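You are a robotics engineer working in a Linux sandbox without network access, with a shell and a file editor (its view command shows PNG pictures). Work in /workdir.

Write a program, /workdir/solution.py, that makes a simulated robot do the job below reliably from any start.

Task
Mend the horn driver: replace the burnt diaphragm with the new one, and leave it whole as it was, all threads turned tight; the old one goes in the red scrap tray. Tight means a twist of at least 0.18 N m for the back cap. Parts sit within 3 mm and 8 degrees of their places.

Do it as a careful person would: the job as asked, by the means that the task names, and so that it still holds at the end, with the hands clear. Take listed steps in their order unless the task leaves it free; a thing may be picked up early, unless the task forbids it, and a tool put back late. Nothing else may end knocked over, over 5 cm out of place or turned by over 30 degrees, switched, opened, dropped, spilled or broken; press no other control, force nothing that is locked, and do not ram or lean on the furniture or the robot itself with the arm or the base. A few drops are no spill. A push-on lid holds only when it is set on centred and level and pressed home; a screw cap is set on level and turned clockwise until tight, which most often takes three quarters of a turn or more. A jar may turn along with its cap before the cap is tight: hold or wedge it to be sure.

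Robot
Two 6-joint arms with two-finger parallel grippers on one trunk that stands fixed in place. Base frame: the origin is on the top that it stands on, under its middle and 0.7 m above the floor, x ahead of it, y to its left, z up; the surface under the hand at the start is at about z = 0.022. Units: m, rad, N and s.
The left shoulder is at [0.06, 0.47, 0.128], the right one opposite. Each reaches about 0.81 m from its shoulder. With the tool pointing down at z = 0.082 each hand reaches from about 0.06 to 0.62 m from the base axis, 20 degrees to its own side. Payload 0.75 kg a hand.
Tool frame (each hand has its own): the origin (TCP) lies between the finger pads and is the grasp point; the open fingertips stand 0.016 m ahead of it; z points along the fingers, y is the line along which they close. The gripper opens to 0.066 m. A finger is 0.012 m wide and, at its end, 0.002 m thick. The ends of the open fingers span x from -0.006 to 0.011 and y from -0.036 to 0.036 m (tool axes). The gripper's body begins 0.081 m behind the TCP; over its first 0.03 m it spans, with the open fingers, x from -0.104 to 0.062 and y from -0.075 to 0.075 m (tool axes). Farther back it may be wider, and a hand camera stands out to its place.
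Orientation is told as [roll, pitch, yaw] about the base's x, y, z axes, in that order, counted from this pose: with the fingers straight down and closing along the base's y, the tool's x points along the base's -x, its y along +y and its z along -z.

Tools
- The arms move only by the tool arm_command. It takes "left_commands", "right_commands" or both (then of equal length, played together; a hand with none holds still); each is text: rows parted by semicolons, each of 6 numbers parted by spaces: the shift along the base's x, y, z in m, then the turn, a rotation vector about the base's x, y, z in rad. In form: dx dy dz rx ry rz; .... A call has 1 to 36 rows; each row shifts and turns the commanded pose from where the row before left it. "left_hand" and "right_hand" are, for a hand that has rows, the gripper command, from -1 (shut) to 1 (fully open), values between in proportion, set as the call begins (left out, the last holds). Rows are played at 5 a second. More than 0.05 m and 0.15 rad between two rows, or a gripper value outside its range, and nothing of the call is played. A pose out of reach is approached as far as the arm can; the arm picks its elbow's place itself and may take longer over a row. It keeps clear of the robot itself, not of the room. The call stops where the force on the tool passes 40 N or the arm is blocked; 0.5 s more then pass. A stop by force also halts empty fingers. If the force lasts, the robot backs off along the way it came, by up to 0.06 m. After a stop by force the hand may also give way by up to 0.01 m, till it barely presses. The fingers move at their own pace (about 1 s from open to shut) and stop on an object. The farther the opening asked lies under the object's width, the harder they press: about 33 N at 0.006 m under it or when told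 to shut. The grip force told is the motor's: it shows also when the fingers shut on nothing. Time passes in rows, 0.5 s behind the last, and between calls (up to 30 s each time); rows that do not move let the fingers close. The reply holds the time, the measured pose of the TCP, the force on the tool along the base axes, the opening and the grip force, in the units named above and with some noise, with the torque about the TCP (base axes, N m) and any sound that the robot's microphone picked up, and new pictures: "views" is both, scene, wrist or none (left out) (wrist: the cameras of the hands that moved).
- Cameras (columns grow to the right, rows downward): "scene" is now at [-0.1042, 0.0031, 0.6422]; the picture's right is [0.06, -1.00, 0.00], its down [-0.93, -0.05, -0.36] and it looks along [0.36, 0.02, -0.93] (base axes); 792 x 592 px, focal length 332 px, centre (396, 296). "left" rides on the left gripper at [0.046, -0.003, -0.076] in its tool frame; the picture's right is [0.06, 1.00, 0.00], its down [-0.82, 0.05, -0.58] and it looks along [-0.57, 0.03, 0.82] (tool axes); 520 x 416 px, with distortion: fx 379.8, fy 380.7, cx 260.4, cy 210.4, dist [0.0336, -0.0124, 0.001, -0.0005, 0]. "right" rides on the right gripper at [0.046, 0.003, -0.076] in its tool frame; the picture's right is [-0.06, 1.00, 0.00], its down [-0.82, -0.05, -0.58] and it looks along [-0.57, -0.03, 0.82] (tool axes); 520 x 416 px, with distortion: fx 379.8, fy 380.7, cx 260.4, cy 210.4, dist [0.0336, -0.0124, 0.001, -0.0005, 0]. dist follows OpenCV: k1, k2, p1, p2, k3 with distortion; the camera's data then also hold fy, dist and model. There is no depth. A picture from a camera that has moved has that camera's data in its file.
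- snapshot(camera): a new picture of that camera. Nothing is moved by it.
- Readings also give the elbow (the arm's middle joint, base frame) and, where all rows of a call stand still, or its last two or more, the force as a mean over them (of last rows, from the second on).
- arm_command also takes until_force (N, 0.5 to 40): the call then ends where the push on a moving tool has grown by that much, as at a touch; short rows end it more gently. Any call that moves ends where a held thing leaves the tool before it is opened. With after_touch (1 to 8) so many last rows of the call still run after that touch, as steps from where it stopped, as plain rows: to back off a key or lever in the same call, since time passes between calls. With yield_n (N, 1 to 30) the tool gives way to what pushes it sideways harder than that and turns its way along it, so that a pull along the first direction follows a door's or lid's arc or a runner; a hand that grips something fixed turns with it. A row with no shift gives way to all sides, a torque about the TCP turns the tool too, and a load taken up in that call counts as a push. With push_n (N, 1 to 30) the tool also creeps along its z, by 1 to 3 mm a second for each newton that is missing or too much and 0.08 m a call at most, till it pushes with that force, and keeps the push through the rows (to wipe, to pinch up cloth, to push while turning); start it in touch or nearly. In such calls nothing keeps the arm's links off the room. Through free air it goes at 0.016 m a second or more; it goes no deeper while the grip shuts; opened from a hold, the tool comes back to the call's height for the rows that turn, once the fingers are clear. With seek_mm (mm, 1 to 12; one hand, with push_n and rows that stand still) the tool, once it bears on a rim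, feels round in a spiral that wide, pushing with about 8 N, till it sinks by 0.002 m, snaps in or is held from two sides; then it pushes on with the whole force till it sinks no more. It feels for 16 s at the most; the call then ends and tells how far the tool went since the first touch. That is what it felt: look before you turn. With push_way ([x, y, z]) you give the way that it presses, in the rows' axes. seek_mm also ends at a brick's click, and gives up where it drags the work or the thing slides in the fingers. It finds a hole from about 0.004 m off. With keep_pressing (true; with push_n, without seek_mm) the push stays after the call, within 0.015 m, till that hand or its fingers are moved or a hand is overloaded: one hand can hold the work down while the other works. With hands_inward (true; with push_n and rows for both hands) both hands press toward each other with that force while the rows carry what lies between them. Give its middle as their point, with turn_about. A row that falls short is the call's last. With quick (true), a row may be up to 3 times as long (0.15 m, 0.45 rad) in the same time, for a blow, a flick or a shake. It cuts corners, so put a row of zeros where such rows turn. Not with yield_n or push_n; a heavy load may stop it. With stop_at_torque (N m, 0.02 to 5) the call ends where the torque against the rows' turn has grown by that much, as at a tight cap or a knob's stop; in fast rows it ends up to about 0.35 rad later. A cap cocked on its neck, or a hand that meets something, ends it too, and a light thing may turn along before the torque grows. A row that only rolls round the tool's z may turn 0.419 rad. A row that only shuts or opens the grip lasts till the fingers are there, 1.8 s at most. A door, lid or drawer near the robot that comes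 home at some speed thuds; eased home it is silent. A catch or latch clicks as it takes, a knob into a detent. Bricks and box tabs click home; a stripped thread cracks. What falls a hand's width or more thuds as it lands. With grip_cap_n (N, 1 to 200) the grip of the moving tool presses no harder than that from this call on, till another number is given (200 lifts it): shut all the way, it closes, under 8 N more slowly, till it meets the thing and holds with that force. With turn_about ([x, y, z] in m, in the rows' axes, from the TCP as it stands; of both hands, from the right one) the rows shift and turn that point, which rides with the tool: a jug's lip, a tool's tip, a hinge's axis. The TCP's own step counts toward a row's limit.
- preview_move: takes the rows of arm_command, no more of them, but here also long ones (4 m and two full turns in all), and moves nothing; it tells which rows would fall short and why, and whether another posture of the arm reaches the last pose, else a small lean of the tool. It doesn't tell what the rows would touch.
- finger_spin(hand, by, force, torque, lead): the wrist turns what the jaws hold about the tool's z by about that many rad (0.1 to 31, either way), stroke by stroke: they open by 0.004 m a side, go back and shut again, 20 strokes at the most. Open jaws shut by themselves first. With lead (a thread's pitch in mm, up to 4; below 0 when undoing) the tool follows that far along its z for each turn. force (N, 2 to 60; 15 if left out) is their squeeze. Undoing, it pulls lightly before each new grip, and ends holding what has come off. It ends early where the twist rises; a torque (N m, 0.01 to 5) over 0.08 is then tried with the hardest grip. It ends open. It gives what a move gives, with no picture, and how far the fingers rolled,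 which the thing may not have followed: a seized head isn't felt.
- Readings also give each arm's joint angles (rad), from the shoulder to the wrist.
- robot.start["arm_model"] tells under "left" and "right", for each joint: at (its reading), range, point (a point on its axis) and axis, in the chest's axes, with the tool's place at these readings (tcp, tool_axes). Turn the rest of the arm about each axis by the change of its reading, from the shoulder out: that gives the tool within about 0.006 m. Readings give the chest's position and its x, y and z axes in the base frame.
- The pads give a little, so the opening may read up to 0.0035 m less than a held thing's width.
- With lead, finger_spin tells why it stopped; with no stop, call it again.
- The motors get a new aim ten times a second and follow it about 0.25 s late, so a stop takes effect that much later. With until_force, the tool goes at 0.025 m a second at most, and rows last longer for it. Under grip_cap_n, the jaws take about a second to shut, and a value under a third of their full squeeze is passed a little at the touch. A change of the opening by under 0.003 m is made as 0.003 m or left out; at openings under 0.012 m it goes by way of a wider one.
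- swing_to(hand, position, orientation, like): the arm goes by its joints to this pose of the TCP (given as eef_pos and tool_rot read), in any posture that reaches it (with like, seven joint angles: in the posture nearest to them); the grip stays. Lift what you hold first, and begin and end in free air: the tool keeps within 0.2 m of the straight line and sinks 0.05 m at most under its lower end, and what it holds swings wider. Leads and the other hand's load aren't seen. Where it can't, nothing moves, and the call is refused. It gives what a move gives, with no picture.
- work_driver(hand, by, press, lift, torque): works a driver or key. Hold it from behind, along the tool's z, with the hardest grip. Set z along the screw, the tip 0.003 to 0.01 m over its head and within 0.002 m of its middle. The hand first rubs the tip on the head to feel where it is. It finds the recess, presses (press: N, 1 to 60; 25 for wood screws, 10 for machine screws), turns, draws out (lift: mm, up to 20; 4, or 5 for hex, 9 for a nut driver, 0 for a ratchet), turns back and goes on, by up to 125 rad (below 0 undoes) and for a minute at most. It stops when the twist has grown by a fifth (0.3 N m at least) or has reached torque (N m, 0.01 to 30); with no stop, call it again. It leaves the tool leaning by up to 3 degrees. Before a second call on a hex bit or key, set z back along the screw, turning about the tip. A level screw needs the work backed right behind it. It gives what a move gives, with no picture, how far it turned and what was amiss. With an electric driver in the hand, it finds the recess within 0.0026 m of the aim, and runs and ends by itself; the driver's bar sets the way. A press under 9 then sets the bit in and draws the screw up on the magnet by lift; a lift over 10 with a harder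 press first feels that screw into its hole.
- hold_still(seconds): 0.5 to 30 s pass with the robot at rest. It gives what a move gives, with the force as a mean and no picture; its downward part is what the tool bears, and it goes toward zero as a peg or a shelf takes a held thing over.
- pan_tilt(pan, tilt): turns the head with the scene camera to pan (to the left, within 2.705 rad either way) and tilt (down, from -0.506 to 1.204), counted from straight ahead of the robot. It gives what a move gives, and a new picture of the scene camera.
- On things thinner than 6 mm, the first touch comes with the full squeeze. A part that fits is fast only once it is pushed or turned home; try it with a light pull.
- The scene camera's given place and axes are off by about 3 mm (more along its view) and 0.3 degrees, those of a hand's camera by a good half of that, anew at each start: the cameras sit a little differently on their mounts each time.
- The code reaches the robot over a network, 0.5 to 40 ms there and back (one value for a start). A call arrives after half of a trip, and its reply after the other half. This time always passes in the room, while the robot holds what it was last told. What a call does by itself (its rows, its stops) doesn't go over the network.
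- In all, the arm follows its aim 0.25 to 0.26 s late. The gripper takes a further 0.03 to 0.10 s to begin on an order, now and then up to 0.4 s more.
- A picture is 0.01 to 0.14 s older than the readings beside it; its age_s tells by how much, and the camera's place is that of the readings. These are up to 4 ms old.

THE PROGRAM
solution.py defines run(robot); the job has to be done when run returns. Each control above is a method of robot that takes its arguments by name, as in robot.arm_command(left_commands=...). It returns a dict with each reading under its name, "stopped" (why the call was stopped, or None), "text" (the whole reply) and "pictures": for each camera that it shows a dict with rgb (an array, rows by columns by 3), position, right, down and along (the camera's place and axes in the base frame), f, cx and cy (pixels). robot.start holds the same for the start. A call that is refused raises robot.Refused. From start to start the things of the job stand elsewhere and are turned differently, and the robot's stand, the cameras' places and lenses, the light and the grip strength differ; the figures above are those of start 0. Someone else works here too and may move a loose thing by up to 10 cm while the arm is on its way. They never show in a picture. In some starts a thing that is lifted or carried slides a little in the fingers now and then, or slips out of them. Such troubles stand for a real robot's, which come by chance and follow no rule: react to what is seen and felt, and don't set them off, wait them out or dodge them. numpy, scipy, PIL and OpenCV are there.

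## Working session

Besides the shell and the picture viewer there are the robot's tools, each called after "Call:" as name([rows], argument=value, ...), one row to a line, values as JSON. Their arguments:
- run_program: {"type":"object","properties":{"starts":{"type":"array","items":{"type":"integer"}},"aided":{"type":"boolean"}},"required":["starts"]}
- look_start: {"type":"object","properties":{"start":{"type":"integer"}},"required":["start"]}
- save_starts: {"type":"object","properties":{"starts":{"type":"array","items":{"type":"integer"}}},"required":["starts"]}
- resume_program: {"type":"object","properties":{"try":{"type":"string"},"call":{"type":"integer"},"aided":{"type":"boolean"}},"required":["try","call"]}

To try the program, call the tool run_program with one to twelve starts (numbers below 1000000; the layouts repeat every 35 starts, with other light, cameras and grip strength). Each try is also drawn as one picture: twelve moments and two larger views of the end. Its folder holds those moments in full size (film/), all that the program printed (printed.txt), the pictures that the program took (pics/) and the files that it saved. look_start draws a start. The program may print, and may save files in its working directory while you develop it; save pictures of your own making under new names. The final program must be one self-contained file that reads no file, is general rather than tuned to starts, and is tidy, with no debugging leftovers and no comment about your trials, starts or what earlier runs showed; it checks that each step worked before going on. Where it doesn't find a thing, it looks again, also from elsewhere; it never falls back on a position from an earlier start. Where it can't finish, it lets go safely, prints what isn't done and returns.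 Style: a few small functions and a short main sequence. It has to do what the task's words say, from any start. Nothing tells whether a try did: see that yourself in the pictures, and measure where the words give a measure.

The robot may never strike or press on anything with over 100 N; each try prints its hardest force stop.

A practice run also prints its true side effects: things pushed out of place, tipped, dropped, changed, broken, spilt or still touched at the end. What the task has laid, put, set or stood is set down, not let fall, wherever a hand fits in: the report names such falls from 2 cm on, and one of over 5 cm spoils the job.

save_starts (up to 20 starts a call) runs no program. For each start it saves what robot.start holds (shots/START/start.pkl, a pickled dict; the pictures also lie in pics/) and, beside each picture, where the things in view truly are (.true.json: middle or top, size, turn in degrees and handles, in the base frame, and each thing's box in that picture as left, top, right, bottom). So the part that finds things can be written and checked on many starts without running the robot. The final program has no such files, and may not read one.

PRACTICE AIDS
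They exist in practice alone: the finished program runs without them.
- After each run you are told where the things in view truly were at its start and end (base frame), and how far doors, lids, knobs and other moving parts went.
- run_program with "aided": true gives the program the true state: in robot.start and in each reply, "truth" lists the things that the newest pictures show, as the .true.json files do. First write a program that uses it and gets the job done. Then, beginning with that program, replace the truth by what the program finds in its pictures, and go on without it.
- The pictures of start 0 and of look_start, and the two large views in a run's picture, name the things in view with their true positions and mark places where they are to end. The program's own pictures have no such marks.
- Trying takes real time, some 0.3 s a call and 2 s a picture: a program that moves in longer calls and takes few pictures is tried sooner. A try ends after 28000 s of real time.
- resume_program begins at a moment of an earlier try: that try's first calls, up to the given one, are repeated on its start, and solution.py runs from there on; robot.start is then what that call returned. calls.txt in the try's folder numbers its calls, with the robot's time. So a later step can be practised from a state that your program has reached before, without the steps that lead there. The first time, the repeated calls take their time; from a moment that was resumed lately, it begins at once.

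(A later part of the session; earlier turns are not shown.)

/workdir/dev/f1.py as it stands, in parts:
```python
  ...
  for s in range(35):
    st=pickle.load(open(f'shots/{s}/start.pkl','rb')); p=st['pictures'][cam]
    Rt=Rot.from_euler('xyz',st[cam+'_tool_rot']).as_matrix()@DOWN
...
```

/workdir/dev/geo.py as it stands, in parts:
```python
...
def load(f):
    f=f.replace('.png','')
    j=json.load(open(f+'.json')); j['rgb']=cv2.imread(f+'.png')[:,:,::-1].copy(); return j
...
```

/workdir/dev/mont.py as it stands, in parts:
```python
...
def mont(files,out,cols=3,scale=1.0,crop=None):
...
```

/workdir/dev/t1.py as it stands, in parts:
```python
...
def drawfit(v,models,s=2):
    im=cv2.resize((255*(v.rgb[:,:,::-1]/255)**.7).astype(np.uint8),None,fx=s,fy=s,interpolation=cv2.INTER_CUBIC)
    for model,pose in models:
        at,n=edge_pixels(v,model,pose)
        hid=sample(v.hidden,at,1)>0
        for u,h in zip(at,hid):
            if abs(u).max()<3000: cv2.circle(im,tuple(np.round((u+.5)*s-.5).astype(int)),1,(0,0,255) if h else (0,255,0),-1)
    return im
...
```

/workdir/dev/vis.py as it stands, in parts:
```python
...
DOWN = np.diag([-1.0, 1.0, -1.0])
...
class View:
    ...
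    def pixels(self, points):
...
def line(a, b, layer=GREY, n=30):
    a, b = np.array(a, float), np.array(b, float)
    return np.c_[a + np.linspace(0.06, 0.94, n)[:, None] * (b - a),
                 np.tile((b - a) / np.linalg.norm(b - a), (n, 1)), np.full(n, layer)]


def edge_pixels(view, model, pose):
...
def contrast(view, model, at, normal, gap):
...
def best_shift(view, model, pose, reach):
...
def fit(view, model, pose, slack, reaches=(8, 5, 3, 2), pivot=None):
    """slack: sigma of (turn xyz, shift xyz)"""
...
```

```bash
cd /workdir; cat dev/t1.py; cat dev/t2.py; cat dev/h1.py; cat dev/show.sh; cat dev/geo.py; cat dev/mont.py
```

```text
import sys,pickle,time; sys.path.insert(0,'dev')
from vis import *
from mont import mont
def drawfit(v,models,s=2):
    im=cv2.resize((255*(v.rgb[:,:,::-1]/255)**.7).astype(np.uint8),None,fx=s,fy=s,interpolation=cv2.INTER_CUBIC)
    for model,pose in models:
        at,n=edge_pixels(v,model,pose)
        hid=sample(v.hidden,at,1)>0
        for u,h in zip(at,hid):
            if abs(u).max()<3000: cv2.circle(im,tuple(np.round((u+.5)*s-.5).astype(int)),1,(0,0,255) if h else (0,255,0),-1)
    return im
def finger_hulls(Rt,pt,w):
    for s in(-1,1):
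        y=w/2
        yield np.array([[.009,s*(y-.002),.019],[-.009,s*(y-.002),.019],[.009,s*(y+.006),.019],[.02,s*(y-.002),-.03],[-.022,s*(y-.002),-.04],[.02,s*(y+.03),-.03],[-.022,s*(y+.03),-.04]])@Rt.T+pt
def driver_model(cam,cap=True):
    c=[(.05,-.065),(.05,.065),(-.05,.065),(-.05,-.065)]; m=[]
    for a,b in zip(c,c[1:]+c[:1]):
        n=np.array([b[1]-a[1],a[0]-b[0]])
        if n@(cam[:2]-a)<0: m.append(line((*a,.0129),(*b,.0129),BLUE))
    m+=[circle(.0426,.0438,n=100),circle(.0045,.0178,at=(0,.0542),n=12),circle(.0045,.0178,at=(0,-.0542),n=12),circle(.004,.0438,RED,at=(0,-.0368),n=12)]
    return np.vstack(m)
if __name__=='__main__':
  log=pickle.load(open(sys.argv[1]+'/log.pkl','rb')); ims=[]
  for i,(name,kw,o) in enumerate(log[:int(sys.argv[2])]):
    if 'right' not in o.get('pictures',{}) or 'right_eef_pos' not in o: continue
    t0=time.time(); v=View(o['pictures']['right']); Rt=Rot.from_euler('xyz',o['right_tool_rot']).as_matrix()@DOWN; pt=np.array(o['right_eef_pos'])
    for h in finger_hulls(Rt,pt,o['right_gripper_width']): v.hide(h)
    C=np.array([.14,-.05,0]); pose=(np.eye(3),C)
    m=driver_model(v.place-C); ring=circle(.012,.09,LINE,n=48)
    pose=(pose[0],pose[1]+best_shift(v,m,pose,40))
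    v.hide(np.vstack([circle(.03,.045),circle(.03,.076)])[:,:3]+pose[1])
    pose,q=fit(v,m,pose,[.1,.1,.1,.02,.02,.01])
    h=v.hidden.copy(); v.hidden[:]=0
    sh=best_shift(v,ring,pose,20); p2,q2=fit(v,ring,(pose[0],pose[1]+sh),[0,0,0,.01,.01,.01])
    v.hidden=h
    Rd,pd=pose
    print(i+1,'yaw',o['right_tool_rot'][2],'q',round(q,2),round(q2,2),'dR',Rot.from_matrix(Rd.T).as_rotvec().round(4),'dp',(Rd.T@(pt-pd)+C-pt).round(4),'ring off',(p2[1]-pd).round(4),'ring in tool',(Rt.T@(p2[1]+p2[0]@[0,0,.09]-pt)).round(4),round(time.time()-t0,2))
    ims.append(drawfit(v,[(m,pose),(ring,p2)],1)[:260])
  mont(ims[:12],'dev/z.png',3)
import sys,pickle,time; sys.path.insert(0,'dev')
from t1 import *
np.set_printoptions(suppress=True,linewidth=200)
out={}
for s in (1,8,3,4):
  log=pickle.load(open(f'runs/009_start{s}/log.pkl','rb')); C=np.array([.14,0 if s==8 else -.05,0])
  for h in('right','left'):
    A=[];Bv=[];pics=[]
    for i,(name,kw,o) in enumerate(log):
        if h not in o.get('pictures',{}): continue
        v=View(o['pictures'][h]); Rt=Rot.from_euler('xyz',o[h+'_tool_rot']).as_matrix()@DOWN; pt=np.array(o[h+'_eef_pos'])
        for hu in finger_hulls(Rt,pt,o[h+'_gripper_width']): v.hide(hu)
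        pose=(np.eye(3),C)
        m=driver_model(v.place-C); ring=circle(.012,.09,LINE,n=48)
        pose=(pose[0],pose[1]+best_shift(v,m,pose,60))
        v.hide(np.vstack([circle(.03,.045),circle(.03,.076)])[:,:3]+pose[1])
        pose,q=fit(v,m,pose,[.1,.1,.1,.02,.02,.01],(12,8,5,3,2))
        hid=v.hidden.copy(); v.hidden[:]=0
        sh=best_shift(v,ring,pose,20); p2,q2=fit(v,ring,(pose[0],pose[1]+sh),[0,0,0,.01,.01,.01])
        Rd,pd=pose; dp=Rd.T@(pt-pd)+C-pt
        print(s,h,i+1,pt,'yaw',o[h+'_tool_rot'][2],'q',round(q,2),round(q2,2),'dR',Rot.from_matrix(Rd.T).as_rotvec().round(3),'dp',(dp*1e3).round(1),'ring off',((p2[1]-pd)*1e3).round(1))
        if len(A)<3: A.append(np.c_[np.eye(2),-Rt[:2,:2]*-1]); Bv.append(dp[:2])
        pics.append((o['pictures'][h],o[h+'_gripper_width']))
    x=np.linalg.lstsq(np.vstack(A),np.concatenate(Bv),rcond=None); print('   mount xy',(x[0][2:]*1e3).round(2),'d0',(x[0][:2]*1e3).round(1),np.sqrt(x[1])*1e3)
    out[s,h]=(x[0][2:],pics)
pickle.dump(out,open('dev/mounts.pkl','wb'))
import sys,pickle,numpy as np
from scipy.spatial.transform import Rotation as Rot
sys.path.insert(0,'dev'); from plot import plot; import cv2
def jac(m,q,chest=np.array([0,0,.128])):
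    R=np.eye(3); t=np.zeros(3); ax=[]; pt=[]
    for i in (0,1,3,4,5,6):
        a=R@m['axis'][i]; p=R@m['point'][i]+t; ax.append(a); pt.append(p)
        r=Rot.from_rotvec(a*(q[i]-m['at'][i])).as_matrix(); R=r@R; t=r@(t-p)+p
    tcp=R@m['tcp']+t
    return np.array([np.r_[np.cross(a,tcp-p),a] for a,p in zip(ax,pt)]).T,tcp+chest
if __name__=='__main__':
  A=[[0]*4 for _ in range(6)]
  for c,(s,h) in enumerate([(1,'right'),(1,'left'),(8,'right'),(3,'left')]):
    model,rec=pickle.load(open(f'runs/009_start{s}/rec.pkl','rb'))
    rec=[r for r in rec if r[0]==h]
    J,tcp=jac(model[h],rec[0][3][h+'_joint angles']); 
    if c<2: print(J.round(3),tcp,rec[0][3][h+'_eef_pos'])
    Ji=np.linalg.inv(J); Q=[];E=[]
    for _,cp,cr,o in rec:
        q=np.array(o[h+'_joint angles']); J,_=jac(model[h],q)
        e=np.linalg.solve(J,np.r_[cp-o[h+'_eef_pos'],(Rot.from_rotvec(cr)*Rot.from_euler('xyz',o[h+'_tool_rot']).inv()).as_rotvec()])
        Q.append(q[[0,1,3,4,5,6]]); E.append(e)
    Q=np.array(Q);E=np.array(E); Q-=Q[0]
    for j in range(6):
        A[j][c]=plot([Q[:,j]*1e3,(Q+E)[:,j]*1e3,E[:,j]*1e3],f'{s} {h} j{j+1}')
  cv2.imwrite('dev/z.png',np.vstack([np.hstack(r) for r in A]))
d=${1:-$(ls -d /workdir/runs/* | tail -1)}; echo $d; grep -v "${2:-new diaph}" $d/printed.txt | sed -E "s/'size': [^]]*], //; s/(right|left) cmd//; s/'foot_top_z': //; s/'name': //; s/'centre': //" | paste -s -d' ' | sed -E 's/ ([0-9]+ >>)/\n\1/g; s/ +/ /g; s/arm_command//g; s/stopped None//g' | cut -c1-420
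import cv2,numpy as np,json
from scipy.optimize import least_squares
from scipy.spatial.transform import Rotation as Rot
from scipy.ndimage import map_coordinates, gaussian_filter
def load(f):
    f=f.replace('.png','')
    j=json.load(open(f+'.json')); j['rgb']=cv2.imread(f+'.png')[:,:,::-1].copy(); return j
def pose0(p):
    R=np.array([p['right'],p['down'],p['along']]).T
    return Rot.from_matrix(R).as_matrix(), np.array(p['position'],float)
def proj(p,R,t,P):
    c=(np.atleast_2d(P)-t)@R; x=c[:,0]/c[:,2]; y=c[:,1]/c[:,2]
    k1,k2,p1,p2,k3=p.get('dist',[0]*5); r=x*x+y*y; s=1+k1*r+k2*r*r+k3*r**3
    return np.c_[p['f']*(x*s+2*p1*x*y+p2*(r+2*x*x))+p['cx'], p.get('fy',p['f'])*(y*s+p1*(r+2*y*y)+2*p2*x*y)+p['cy']]
def rays(p,R,uv):
    K=np.array([[p['f'],0,p['cx']],[0,p.get('fy',p['f']),p['cy']],[0,0,1]])
    n=cv2.undistortPoints(np.array(uv,float).reshape(-1,1,2),K,np.array(p.get('dist',[0]*5),float)).reshape(-1,2)
    return np.c_[n,np.ones(len(n))]@R.T
def plane(p,R,t,uv,z):
    r=rays(p,R,uv); return t+r*((z-t[2])/r[:,2])[:,None]
def circ(c,r,z,n=120):
    a=np.linspace(0,2*np.pi,n,endpoint=False); return np.c_[c[0]+r*np.cos(a),c[1]+r*np.sin(a),np.full(n,z)]
def draw(p,R,t,curves,s=3,crop=None):
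    im=cv2.resize(p['rgb'][:,:,::-1],None,fx=s,fy=s,interpolation=cv2.INTER_CUBIC)
    for P,col in curves:
        for u in proj(p,R,t,P):
            if abs(u).max()<3000: cv2.circle(im,(int(round((u[0]+.5)*s-.5)),int(round((u[1]+.5)*s-.5))),1,col,-1)
    if crop: im=im[crop[1]*s:crop[3]*s,crop[0]*s:crop[2]*s]
    return im
import sys,cv2,numpy as np,glob,os
def mont(files,out,cols=3,scale=1.0,crop=None):
    t=[]
    for f in files:
        im=cv2.imread(f) if isinstance(f,str) else f
        if crop: im=im[crop[1]:crop[3],crop[0]:crop[2]]
        im=cv2.resize(im,None,fx=scale,fy=scale,interpolation=cv2.INTER_CUBIC if scale>1 else cv2.INTER_AREA)
        if isinstance(f,str): cv2.putText(im,os.path.basename(f)[:-4],(3,14),0,0.5,(0,255,255),1)
        t.append(im)
    h=max(i.shape[0] for i in t); w=max(i.shape[1] for i in t)
    t=[np.pad(i,((0,h-i.shape[0]),(0,w-i.shape[1]),(0,0))) for i in t]
    while len(t)%cols: t.append(np.zeros_like(t[0]))
    cv2.imwrite(out,np.vstack([np.hstack(t[i:i+cols]) for i in range(0,len(t),cols)]))
if __name__=='__main__':
    import argparse
    p=argparse.ArgumentParser(); p.add_argument('f',nargs='+'); p.add_argument('-c',type=int,default=3); p.add_argument('-s',type=float,default=1); p.add_argument('-o',default='/workdir/dev/z.png'); p.add_argument('-r',default=None)
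    a=p.parse_args(); mont(a.f,a.o,a.c,a.s,[int(x) for x in a.r.split(',')] if a.r else None)
```

View /workdir/start0/pics/000_scene.png

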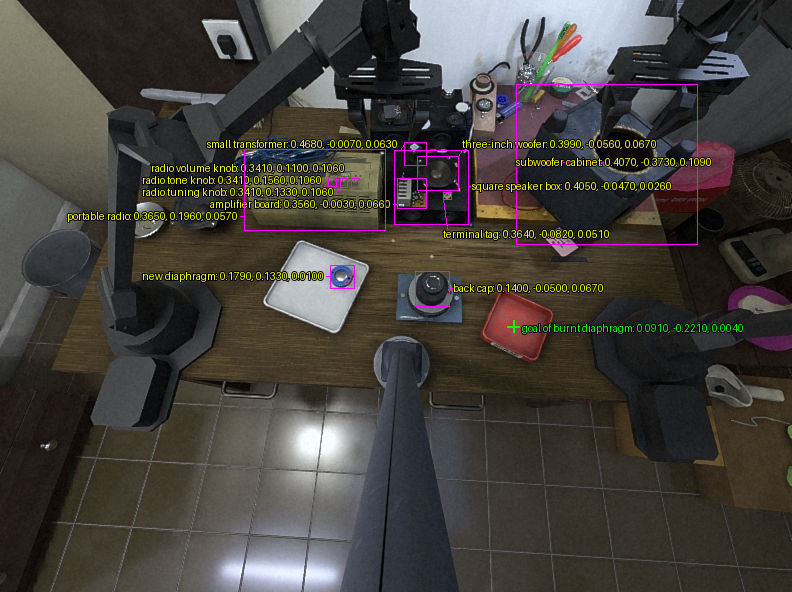

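```bash
cd /workdir; for d in runs/00[3-8]*; do echo $d; ls $d/pics | grep png | tr '\n' ' '; echo; done; ls runs/009_start1/pics | grep png | tr '\n' ' '; cat runs/008_start0/calls.txt | head -60 | cut -c1-150; cat shots/0/pics/000_scene.true.json 2>/dev/null | head -c 1500; ls shots/0 shots/0/pics
```

```text
runs/003_start0
000_left.png 000_right.png 000_scene.png 001_scene.png 003_left.png 004_left.png 005_left.png 005_scene.png 008_right.png 010_right.png 010_scene.png 011_right.png 012_right.png 014_right.png 015_right.png 
runs/004_start0
000_left.png 000_right.png 000_scene.png 003_right.png 005_right.png 006_right.png 007_right.png 008_right.png 012_right.png 013_scene.png 
runs/005_start0
015_right.png 016_right.png 016_scene.png 
runs/006_start0
000_left.png 000_right.png 000_scene.png 005_right.png 006_right.png 008_right.png 009_right.png 010_right.png 014_right.png 018_right.png 026_right.png 034_right.png 042_right.png 050_right.png 058_right.png 066_right.png 073_right.png 081_right.png 086_right.png 086_scene.png 087_right.png 087_scene.png 
runs/007_start0
000_left.png 000_right.png 000_scene.png 005_right.png 008_right.png 011_right.png 014_right.png 017_right.png 018_right.png 018_scene.png 
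runs/008_start0
020_right.png 021_right.png 024_right.png 025_right.png 026_right.png 026_scene.png 027_left.png 028_left.png 029_left.png 030_left.png 031_left.png 
000_left.png 000_right.png 000_scene.png 003_right.png 005_right.png 007_right.png 015_right.png 023_right.png 029_right.png 035_right.png 039_right.png 044_right.png 050_left.png 052_left.png 054_left.png 062_left.png 070_left.png 076_left.png 082_left.png 086_left.png 091_left.png 1 2.6 s arm_command
2 4.7 s arm_command
3 6.9 s arm_command
4 8.8 s arm_command
5 33.5 s finger_spin
6 33.5 s snapshot
7 103.4 s finger_spin
8 103.4 s snapshot
9 136.7 s finger_spin
10 136.8 s snapshot
11 171.4 s finger_spin
12 177.1 s arm_command
13 178.3 s arm_command
14 179.8 s arm_command
15 181.6 s arm_command
16 183.3 s arm_command
17 185.5 s arm_command
18 187.4 s arm_command
19 189.6 s arm_command
20 192.8 s arm_command
21 194.1 s arm_command
22 195.5 s arm_command
23 196.8 s arm_command
24 200.2 s arm_command
{"time_s": 0.0, "things": [{"name": "new diaphragm", "centre": [0.179, 0.133, 0.01], "size": [0.045, 0.045, 0.01], "yaw": -109.0, "tilt": 0, "foot_top_z": [0.005, 0.015], "box": [330, 265, 354, 288]}, {"name": "back cap", "centre": [0.14, -0.05, 0.067], "size": [0.06, 0.06, 0.045], "yaw": -90.0, "tilt": 0, "foot_top_z": [0.045, 0.09], "box": [415, 271, 449, 306]}, {"name": "scrap", "top": [0.091, -0.221, 0.004], "size": [0.104, 0.104], "yaw": -114.0}, {"name": "radio volume knob", "centre": [0.341, 0.11, 0.106], "handles": [[0.341, 0.11, 0.109]], "moves": "turns", "axis": [0.0, 0.0, -1.0], "pivot": [0.341, 0.11, 0.1], "now": 0.0, "shut_open": [0.0, 270.0], "box": [351, 178, 359, 187]}, {"name": "radio tuning knob", "centre": [0.341, 0.133, 0.106], "handles": [[0.341, 0.133, 0.109]], "moves": "turns", "axis": [0.0, 0.0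, -1.0], "pivot": [0.341, 0.133, 0.1], "now": 0.0, "shut_open": [0.0, 270.0], "box": [340, 178, 347, 187]}, {"name": "radio tone knob", "centre": [0.341, 0.156, 0.106], "handles": [[0.341, 0.156, 0.109]], "moves": "turns", "axis": [0.0, 0.0, -1.0], "pivot": [0.341, 0.156, 0.1], "now": 0.0, "shut_open": [0.0, 270.0], "box": [328, 177, 336, 186]}, {"name": "amplifier board", "centre": [0.356, -0.003, 0.066], "size": [0.066, 0.053, 0.032], "yaw": -90.0, "tilt": 0, "foot_top_z": [0.05, 0.082], "box": [397, 178, 426, 208]}, {"name": "blue amplifier lead", "centre": [0.401, 0.009, 0.054], "corners": [[0.418, 0.015, 0.051], [0.418, 0.015, 0.051], [0.384, 0.001, 0.062], shots/0:
pics
start.pkl

shots/0/pics:
000_left.json
000_left.png
000_left.true.json
000_right.json
000_right.png
000_right.true.json
000_scene.json
000_scene.png
000_scene.true.json
```

```bash
cd /workdir; python dev/mont.py runs/008_start0/pics/{020_right,021_right,024_right,025_right,026_right,027_left,028_left,030_left,031_left}.png -c 3 -s 1
```

```text
(no output)
```

View /workdir/dev/z.png

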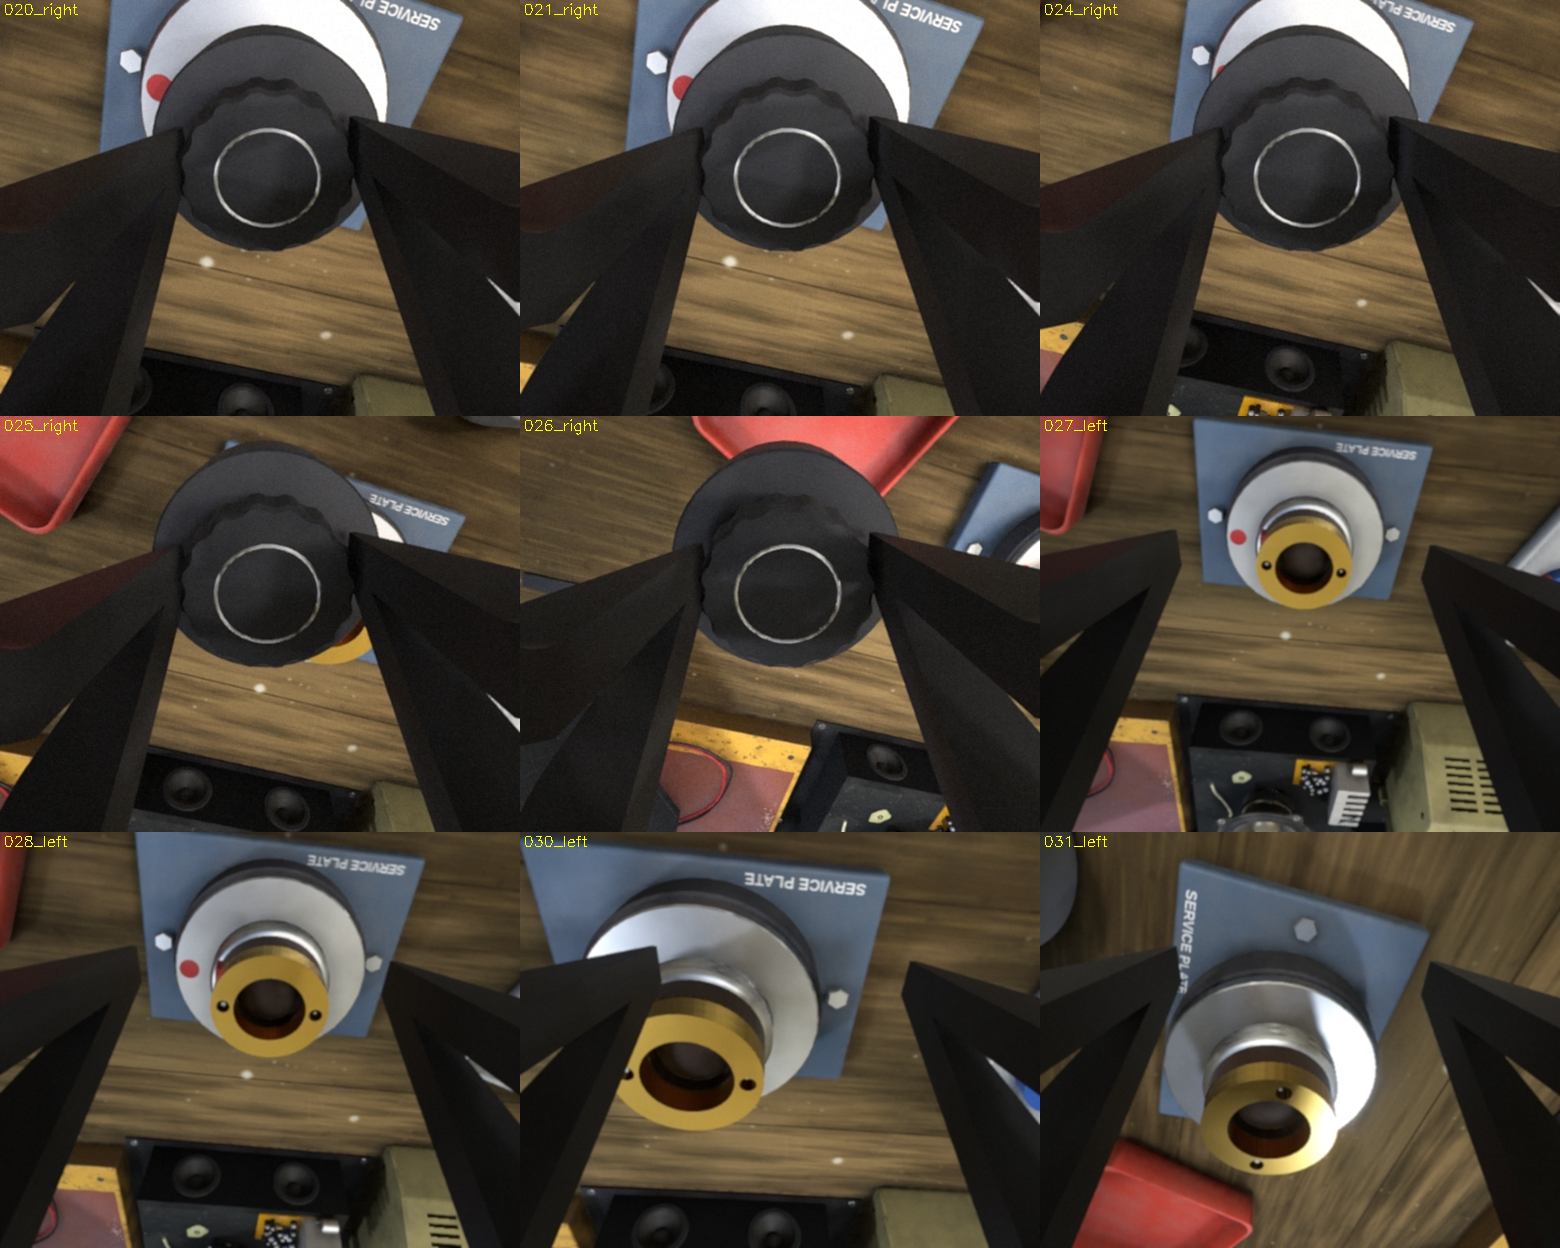

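```bash
cd /workdir; python dev/h1.py; sed -n '/^def run/,$p' solution.py
```

```text
[[-0.419  0.005 -0.043 -0.194 -0.034 -0.   ]
 [ 0.074  0.027 -0.245  0.034 -0.197 -0.   ]
 [ 0.    -0.425 -0.294 -0.001  0.002  0.   ]
 [ 0.    -0.985 -0.985  0.17  -0.985  0.001]
 [ 0.     0.172  0.172  0.972  0.171 -0.009]
 [ 1.     0.     0.    -0.163 -0.003 -1.   ]] [ 0.13373696 -0.05138271  0.15567593] [0.1341, -0.0514, 0.1561]
[[-0.519  0.003 -0.026 -0.197 -0.028  0.   ]
 [-0.075 -0.021  0.182 -0.028  0.198  0.   ]
 [-0.    -0.525 -0.298 -0.001  0.002  0.   ]
 [ 0.     0.99   0.99  -0.141  0.99  -0.002]
 [ 0.     0.141  0.141  0.989  0.142 -0.011]
 [-1.     0.    -0.    -0.054  0.003  1.   ]] [ 0.13483402 -0.04924761  0.14926897] [0.1351, -0.0491, 0.1494]
def run(robot):
    b=B(robot)
    cy=[t for t in robot.start['truth'] if t['name']=='back cap'][0]['centre'][1]
    rec=[]
    def st(h,d,rv=(0,0,0),**kw):
        b.step(h,d,rv,show=False,**kw); rec.append((h,b.cp[h].copy(),b.cr[h].as_rotvec(),{k:v for k,v in b.last.items() if k.startswith(h) or k=='clock'}))
    b.goto('left',[0.17,0.25,0.26],show=False)
    b.goto('right',[0.16,-0.25,0.28],show=False)
    for h,s in (('right',1),('left',-1)):
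        b.goto(h,[0.135,cy,0.16],[0,0,-1.2*s],still=2,views='wrist',show=False)
        b.step(h,[0,0,0],[0,0,3.1*s],still=2,views='wrist',show=False)
        b.step(h,[0,0,0],[0,0,-1.9*s],still=2,views='wrist',show=False)
        for ax,n,d in ((2,7,0.003),(1,5,0.003),(0,4,0.002)):
            for sg in (-1,1):
                for k in range(n): st(h,np.eye(3)[ax]*d*sg,**({'views':'wrist'} if k==n-1 else {}))
        for k in range(3): st(h,[0,0,0],still=9)
        b.goto(h,[0.16,-0.25*s,0.26],show=False)
    b.save(); pickle.dump((robot.start['arm_model'],rec),open('rec.pkl','wb'))
```

View /workdir/dev/z.png

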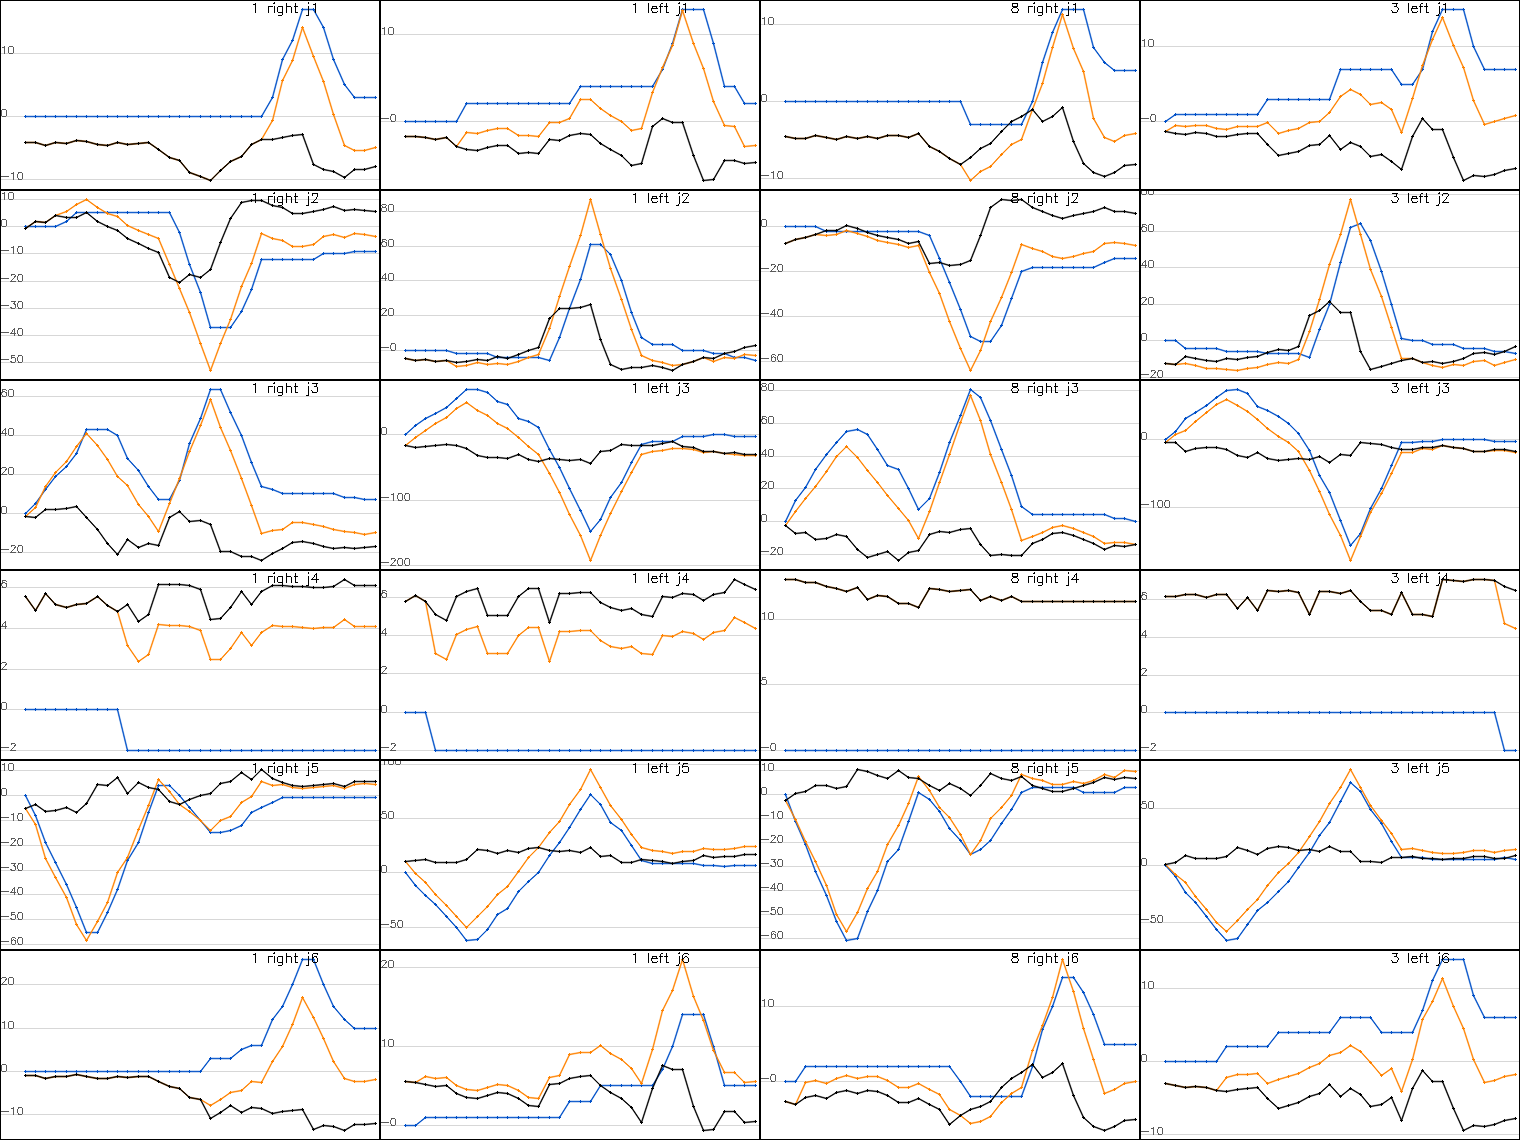

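```bash
cd /workdir; cat > dev/q1.py <<'E'
import pickle,numpy as np
np.set_printoptions(suppress=True,linewidth=200)
for s,h in ((1,'right'),(3,'left')):
    model,rec=pickle.load(open(f'runs/009_start{s}/rec.pkl','rb'))
    rec=[r for r in rec if r[0]==h]
    for _,cp,cr,o in rec[:10]+rec[22:]:
        print((cp*1e3).round(1),(np.array(o[h+'_eef_pos'])*1e3).round(1),o[h+'_tool_rot'],(np.array(o[h+'_joint angles'])[[0,1,3,4,5,6]]/(2*np.pi/4096)).round(1),o[h+'_contact_force'],o['clock'])
    print()
E
python dev/q1.py
```

```text
[135. -50. 157.] [134.1 -51.4 156.1] [-0.009, -0.004, 0.004] [911.4 160.4 970.7  -2.  922.4 909.4] [0.0, 2.6, 1.9] 18.1
[135. -50. 154.] [134.  -51.2 154.1] [-0.005, -0.004, 0.004] [911.4 160.4 973.9  -2.  917.2 909.4] [-0.1, 1.4, 1.8] 18.8
[135. -50. 151.] [134.  -50.7 152.2] [-0.004, -0.005, 0.004] [911.4 160.4 978.5  -2.  910.1 909.4] [0.5, 2.1, 1.1] 19.5
[135. -50. 148.] [134.1 -50.7 150.3] [-0.001, -0.005, 0.004] [911.4 160.4 983.1  -2.  904.8 909.4] [-1.0, 1.0, 2.8] 20.2
[135. -50. 145.] [134.1 -50.3 147.2] [0.0, -0.005, 0.004] [911.4 161.7 986.3  -2.  899.  909.4] [-0.2, 1.1, 2.5] 21.0
[135. -50. 142.] [134.3 -50.4 144.4] [-0.001, -0.005, 0.004] [911.4 163.6 990.9  -2.  893.1 909.4] [-0.1, 0.2, 2.0] 21.7
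[135. -50. 139.] [134.1 -51.1 140.6] [-0.001, -0.005, 0.004] [911.4 163.6 998.7  -2.  886.6 909.4] [0.9, 0.8, 2.3] 22.4
[135. -50. 142.] [134.  -51.2 140.4] [-0.003, -0.005, 0.004] [911.4 163.6 998.7  -2.  886.6 909.4] [0.3, -1.8, 0.4] 23.2
[135. -50. 145.] [133.5 -53.  140.5] [-0.012, -0.003, 0.004] [911.4 163.6 998.7  -2.  891.8 909.4] [-0.5, -3.1, -0.5] 23.9
[135. -50. 148.] [133.5 -53.9 141.3] [-0.016, -0.002, 0.004] [911.4 163.6 996.8  -2.  897.7 909.4] [0.4, -3.2, -1.9] 24.6
[135. -53. 160.] [133.4 -57.3 157.4] [-0.007, -0.004, -0.003] [911.4 145.4 987.6  -3.3 917.9 913.3] [-0.5, -5.5, -1.5] 34.3
[135. -50. 160.] [133.9 -54.1 156.9] [-0.005, -0.005, -0.004] [911.4 152.5 979.8  -3.3 919.2 913.3] [-0.7, -5.6, -1.6] 35.0
[133. -50. 160.] [132.  -53.9 157.2] [-0.007, -0.005, -0.005] [913.3 152.5 978.5  -3.3 920.5 917.2] [-1.4, -5.6, -1.4] 35.8
[131. -50. 160.] [130.2 -53.6 157.5] [-0.007, -0.005, -0.005] [917.2 152.5 977.2  -3.3 921.8 919.2] [-0.5, -5.4, -1.2] 36.5
[129. -50. 160.] [128.4 -53.  157.6] [-0.007, -0.005, -0.005] [919.2 152.5 977.2  -3.3 921.8 922.4] [-0.6, -5.2, -0.6] 37.2
[127. -50. 160.] [126.5 -53.  157.7] [-0.007, -0.005, -0.005] [922.4 152.5 977.2  -3.3 921.8 926.3] [0.6, -2.3, -0.3] 38.0
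[129. -50. 160.] [126.5 -52.9 157.7] [-0.007, -0.005, -0.005] [922.4 152.5 977.2  -3.3 921.8 926.3] [-0.4, -0.9, 0.7] 38.7
[131. -50. 160.] [128.1 -53.1 157.7] [-0.007, -0.005, -0.003] [920.5 153.8 977.2  -3.3 921.8 922.4] [-0.8, -2.7, -1.2] 39.5
[133. -50. 160.] [129.9 -53.3 157.7] [-0.007, -0.005, -0.003] [917.2 153.8 977.2  -3.3 921.8 919.2] [-0.3, -2.6, -0.3] 40.2
[135. -50. 160.] [131.6 -53.3 157.3] [-0.009, -0.005, -0.003] [914.6 153.8 975.9  -3.3 921.8 917.2] [-0.9, -5.3, -1.0] 40.9
[135. -50. 160.] [132.1 -53.1 157.4] [-0.007, -0.005, -0.003] [913.3 154.5 975.9  -3.3 921.8 915.9] [-1.1, -2.5, -0.1] 43.5
[135. -50. 160.] [132.1 -53.  157.3] [-0.007, -0.005, -0.003] [913.3 154.5 975.2  -3.3 921.8 915.9] [-0.7, -3.0, -0.4] 46.0
[135. -50. 160.] [132.3 -52.9 157.3] [-0.007, -0.005, -0.003] [913.3 154.5 975.2  -3.3 921.8 915.9] [-0.7, -0.9, -0.1] 48.5

[135. -50. 157.] [135.5 -49.7 149.4] [0.016, -0.004, 0.002] [ 930.9  422.4  563.2   -3.3 1071.7  931.6] [1.6, -9.3, 0.9] 63.2
[135. -50. 154.] [135.4 -49.8 145.8] [0.016, -0.004, 0.002] [ 931.6  422.4  571.1   -3.3 1065.2  931.6] [0.9, -9.9, 1.4] 63.9
[135. -50. 151.] [135.2 -48.7 141.5] [0.017, -0.004, 0.002] [ 931.6  419.8  583.4   -3.3 1056.1  931.6] [1.8, -10.4, 1.7] 64.6
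[135. -50. 148.] [135.3 -48.8 139.3] [0.017, -0.004, 0.002] [ 931.6  419.8  589.3   -3.3 1050.2  931.6] [2.0, -10.4, 1.2] 65.3
[135. -50. 145.] [135.3 -49.2 136.1] [0.016, -0.004, 0.002] [ 931.6  419.8  596.5   -3.3 1042.4  931.6] [1.3, -9.6, 1.5] 66.0
[135. -50. 142.] [135.1 -49.  132.9] [0.017, -0.004, 0.002] [ 931.6  419.8  604.3   -3.3 1035.2  931.6] [1.3, -10.6, 2.0] 66.7
[135. -50. 139.] [135.  -48.7 129.6] [0.017, -0.004, 0.002] [ 931.6  418.5  610.8   -3.3 1028.7  932.9] [0.5, -6.7, 0.1] 67.4
[135. -50. 142.] [135.  -48.3 129.6] [0.019, -0.003, 0.002] [ 931.6  418.5  612.1   -3.3 1030.   932.9] [0.1, -5.2, -0.8] 68.1
[135. -50. 145.] [135.  -47.4 132.4] [0.023, -0.003, 0.002] [ 931.6  418.5  607.6   -3.3 1037.8  932.9] [0.6, -1.0, -2.5] 68.8
[135. -50. 148.] [135.  -48.4 138. ] [0.018, -0.003, 0.002] [ 931.6  418.5  595.2   -3.3 1045.6  932.9] [-0.3, 0.9, -2.9] 69.5
[135. -53. 160.] [133.2 -53.  150.1] [0.017, -0.003, 0.0] [ 935.5  435.5  538.5   -3.3 1085.4  934.2] [2.0, -10.5, 2.4] 78.6
[135. -50. 160.] [132.8 -49.3 150.1] [0.019, -0.004, 0.002] [ 934.2  423.1  560.6   -3.3 1076.3  934.2] [1.0, -10.6, 2.4] 79.3
[133. -50. 160.] [132.9 -49.2 150.5] [0.017, -0.003, 0.002] [ 934.2  422.4  560.6   -3.3 1076.3  934.2] [1.1, -9.7, 0.9] 80.0
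[131. -50. 160.] [132.2 -49.4 150.6] [0.017, -0.003, 0.002] [ 935.5  422.4  561.9   -3.3 1076.3  936.1] [1.4, -9.4, 1.4] 80.7
[129. -50. 160.] [129.4 -49.4 150.6] [0.017, -0.003, 0.002] [ 938.7  421.1  561.9   -3.3 1075.   938.7] [1.5, -10.6, 1.2] 81.4
[127. -50. 160.] [127.8 -49.6 150.8] [0.017, -0.005, 0.002] [ 940.7  421.1  563.2   -3.3 1075.   940.7] [0.4, -9.5, 1.4] 82.1
[129. -50. 160.] [127.8 -49.6 150.9] [0.017, -0.005, 0.002] [ 940.7  421.1  563.2   -3.3 1075.   940.7] [0.0, -7.8, 0.4] 82.8
[131. -50. 160.] [128.2 -49.5 151.1] [0.017, -0.005, 0.002] [ 940.7  419.8  563.2   -3.3 1075.   940.7] [0.5, -2.9, -1.7] 83.5
[133. -50. 160.] [130.5 -49.  151.2] [0.017, -0.005, 0.002] [ 937.4  419.8  563.2   -3.3 1075.   937.4] [0.5, -8.4, 1.0] 84.2
[135. -50. 160.] [132.4 -48.9 151.4] [0.017, -0.005, 0.002] [ 935.5  419.8  563.2   -3.3 1075.   935.5] [0.2, -1.3, -1.6] 85.0
[135. -50. 160.] [132.6 -49.2 152. ] [0.016, -0.005, 0.002] [ 935.5  418.5  561.9   -3.3 1075.   935.5] [0.7, -1.7, -1.4] 87.5
[135. -50. 160.] [132.8 -49.2 152.9] [0.014, -0.005, 0.002] [ 935.5  418.5  561.9   -4.6 1076.3  935.5] [0.8, -5.8, 1.3] 90.1
[135. -50. 160.] [132.9 -49.1 153.2] [0.012, -0.005, 0.002] [ 935.5  417.9  561.9   -4.6 1075.   935.5] [1.3, -6.7, 1.6] 92.7
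```

```bash
cd /workdir; cat > dev/q2.py <<'E'
import sys,pickle; sys.path.insert(0,'dev')
from t1 import *
out=pickle.load(open('dev/mounts.pkl','rb')); ims=[]
for k in [(1,'right'),(1,'left'),(8,'right'),(3,'left')]:
    p,w=out[k][1][2]; im=(255*(p['rgb'][:,:,::-1]/255)**.55).astype(np.uint8); print(k,w)
    ims.append(np.hstack([im[80:260,40:180],im[80:260,350:490]]))
mont(ims,'dev/z.png',2,2.6)
E
python dev/q2.py
```

```text
(1, 'right') 0.0661
(1, 'left') 0.0661
(8, 'right') 0.0659
(3, 'left') 0.0661
```

View /workdir/dev/z.png

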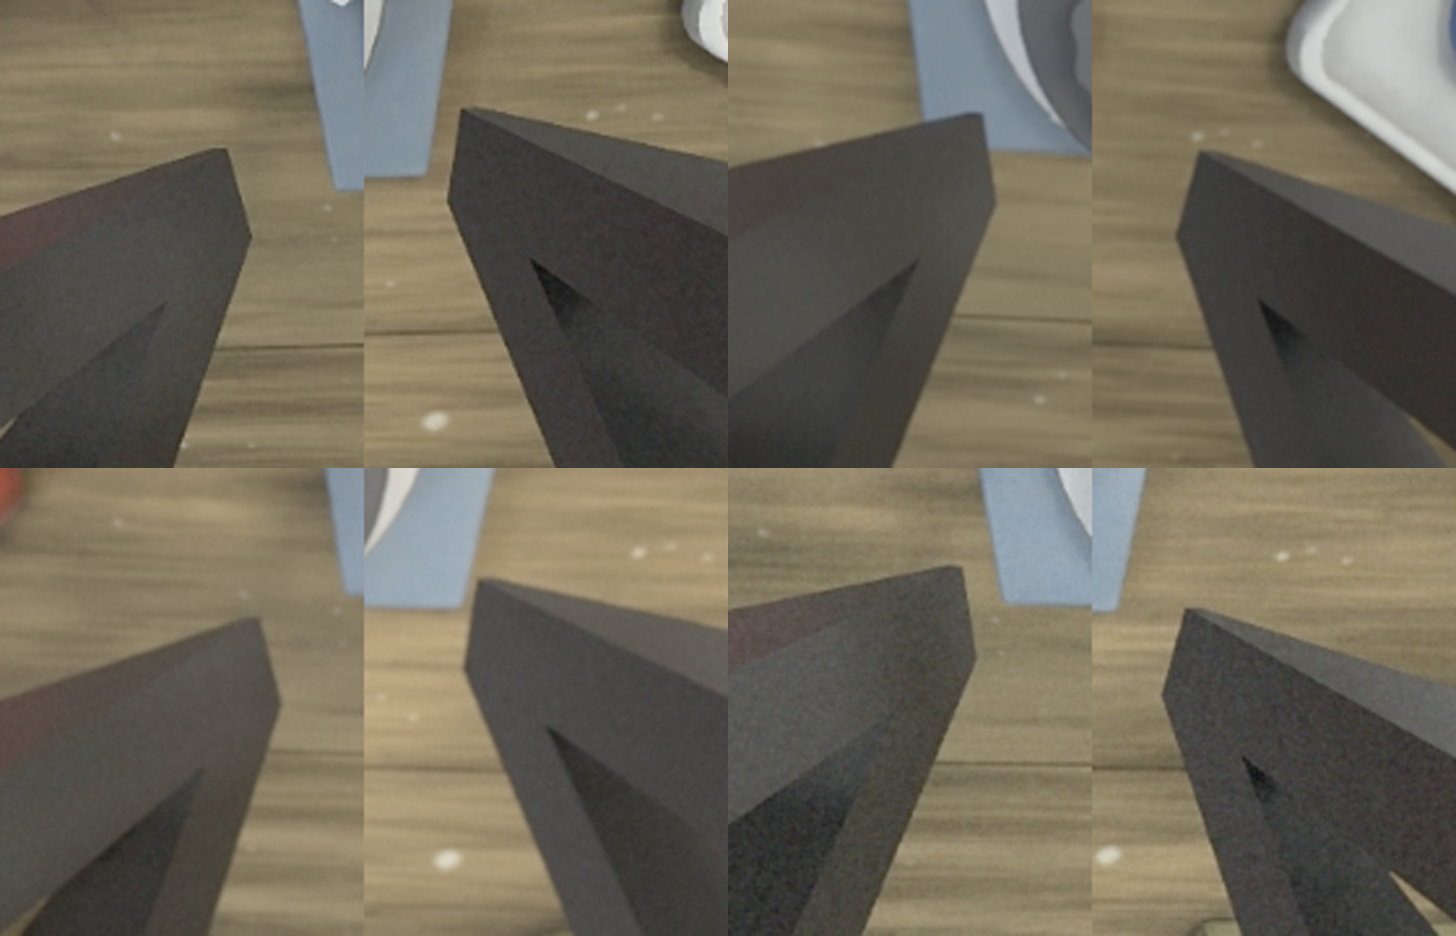

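```bash
cd /workdir; cat > dev/q3.py <<'E'
import sys,pickle,glob; sys.path.insert(0,'dev')
from t1 import *
np.set_printoptions(suppress=True,linewidth=200,precision=4)
def fmodel(p,w=.066):
    xa,xb,y0,dx1,dy1,yo,dx2,dy2=p; m=[]
    for s in(-1,1):
        y=w/2+y0
        segs=[((xa+dx2,s*(y+yo+dy2),-.004),(xa,s*(y+yo),.016)),((xa,s*y,.016),(xb,s*y,.016)),((xb,s*y,.016),(xb+dx1,s*(y+dy1),-.004))]
        for a,b in segs: m.append(line(a,b,n=16) if s<0 else line(b,a,n=16))
    return np.vstack(m)
data=[]
out=pickle.load(open('dev/mounts.pkl','rb'))
for (s,h) in out:
    log=pickle.load(open(f'runs/009_start{s}/log.pkl','rb')); k=0
    for name,kw,o in log:
        if h in o.get('pictures',{}) and k<3: data.append((f'm{s}',h,o)); k+=1
for s in range(35):
    o=pickle.load(open(f'shots/{s}/start.pkl','rb'))
    for h in('left','right'): data.append((s,h,o))
p=np.array([-.005,.005,.001,.004,0,.002,-.004,.008])
V=[(View(o['pictures'][h]),Rot.from_euler('xyz',o[h+'_tool_rot']).as_matrix()@DOWN,np.array(o[h+'_eef_pos'])) for s,h,o in data]
NOM=np.array([.04645,.0028,-.0757])
for (s,h,o),(v,Rt,pt) in zip(data,V):
    sg=1 if h=='right' else -1
    rel=Rt.T@v.axes; v.rel=rel
for h in('left','right'):
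    R=Rot.from_matrix([v.rel for (s,hh,o),(v,Rt,pt) in zip(data,V) if hh==h]).mean()
    t=np.mean([Rt.T@(v.place-pt) for (s,hh,o),(v,Rt,pt) in zip(data,V) if hh==h],0)
    print(h,R.as_rotvec(),t)
    for (s,hh,o),(v,Rt,pt) in zip(data,V):
        if hh==h: v.axes=R.as_matrix(); v.place=t
for it in range(3):
    m=fmodel(p); obs=[]
    for (s,h,o),(v,Rt,pt) in zip(data,V):
        pose=(np.eye(3),np.zeros(3)); pose=(pose[0],best_shift(v,m,pose,24))
        pose,q=fit(v,m,pose,[1e-6]*3+[.003]*3,(10,6,3,2))
        at,n=edge_pixels(v,m,pose); steps=np.arange(-4,4.1,.25)
        c=np.nan_to_num(contrast(v,m,at[:,None]+n[:,None]*steps[:,None],n,1.0)); pk=c.argmax(1); g=(c.max(1)>.06)&(pk>0)&(pk<len(steps)-1)
        obs.append((v,g,(at+n*steps[pk,None])[g],n[g],pose[1],q,s,h))
    good=[o for o in obs if o[5]>(.35 if it==0 else .7)]; print('it',it,len(good),np.median([o[5] for o in obs]))
    def res(x):
        m=fmodel(x[:8]*1e-3); r=[]
        for i,(v,g,f,n,t,q,s,h) in enumerate(good):
            t=x[8+3*i:11+3*i]; r.append(((v.pixels(m[g,:3]+t*1e-3)-f)*n).sum(1)); r.append(t/6)
        return np.concatenate(r)
    from scipy.sparse import lil_matrix
    x0=np.r_[p,np.concatenate([o[4] for o in good])]*1e3; S=lil_matrix((len(res(x0)),len(x0))); k=0
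    for i,o in enumerate(good): n=o[1].sum()+3; S[k:k+n,:8]=1; S[k:k+n,8+3*i:11+3*i]=1; k+=n
    r=least_squares(res,x0,jac_sparsity=S,loss='cauchy',f_scale=.7,x_scale='jac',max_nfev=60); p=r.x[:8]*1e-3; T=r.x[8:].reshape(-1,3)
    print(r.x[:8],'rms',np.median(abs(r.fun)),'mean',T.mean(0),'sd',T.std(0))
for o,t in zip(good,T):
    if isinstance(o[6],str): print(o[6],o[7],round(o[5],2),t.round(2),(out[int(o[6][1:]),o[7]][0]*1e3).round(2))
    elif o[6] in (0,1,3,4,8): print(o[6],o[7],round(o[5],2),t.round(2))
E
python dev/q3.py
```

```text
left [-0.4901 -0.4617  1.4596] [ 0.0465 -0.0028 -0.0756]
right [-0.469  -0.4979  1.5745] [ 0.0464  0.0028 -0.0757]
it 0 2 0.14583333333333334
[-5.7019  4.5115  0.9139  4.7558  1.2666  2.1121 -3.374   8.888 ] rms 0.2894543953647225 mean [ 4.2744 -0.4176  2.4161] sd [0.1443 0.5339 0.7215]
it 1 0 0.15625Traceback (most recent call last):
  File "/workdir/dev/q3.py", line 47, in <module>
    x0=np.r_[p,np.concatenate([o[4] for o in good])]*1e3; S=lil_matrix((len(res(x0)),len(x0))); k=0
               ~~~~~~~~~~~~~~^^^^^^^^^^^^^^^^^^^^^^
ValueError: need at least one array to concatenate
```

```bash
cd /workdir; sed -i 's/if s<0 else line(b,a,n=16)/if s>0 else line(b,a,n=16)/' dev/q3.py; python dev/q3.py
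```

```text
left [-0.4901 -0.4617  1.4596] [ 0.0465 -0.0028 -0.0756]
right [-0.469  -0.4979  1.5745] [ 0.0464  0.0028 -0.0757]
it 0 50 0.3645833333333333
[-5.1988  4.7158  0.947   4.5444  0.8331  1.5551 -3.8873  7.9278] rms 0.30151258567721306 mean [ 3.11   -0.1042  3.343 ] sd [1.2889 1.1301 1.8233]
it 1 0 0.40625Traceback (most recent call last):
  File "/workdir/dev/q3.py", line 47, in <module>
    x0=np.r_[p,np.concatenate([o[4] for o in good])]*1e3; S=lil_matrix((len(res(x0)),len(x0))); k=0
               ~~~~~~~~~~~~~~^^^^^^^^^^^^^^^^^^^^^^
ValueError: need at least one array to concatenate
```

```bash
cd /workdir; sed -i 's/(.35 if it==0 else .7)/[.3,.3,.4,.6,.6][it]/; s/for it in range(3)/for it in range(1)/' dev/q3.py; cat >> dev/q3.py <<'E'
ims=[]
for (v,g,f,n,t,q,s,h) in obs[0:24:6]: ims.append(drawfit(v,[(m,(np.eye(3),t))],1)[60:300])
mont(ims,'dev/z.png',2,1.5)
E
python dev/q3.py | head -4
```

```text
left [-0.4901 -0.4617  1.4596] [ 0.0465 -0.0028 -0.0756]
right [-0.469  -0.4979  1.5745] [ 0.0464  0.0028 -0.0757]
it 0 56 0.3645833333333333
[-5.3398  4.6941  0.9581  4.7114  0.6001  1.5609 -3.8802  8.1314] rms 0.30886064685309866 mean [ 3.2054 -0.0783  3.2932] sd [1.2897 1.202  2.1434]
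```

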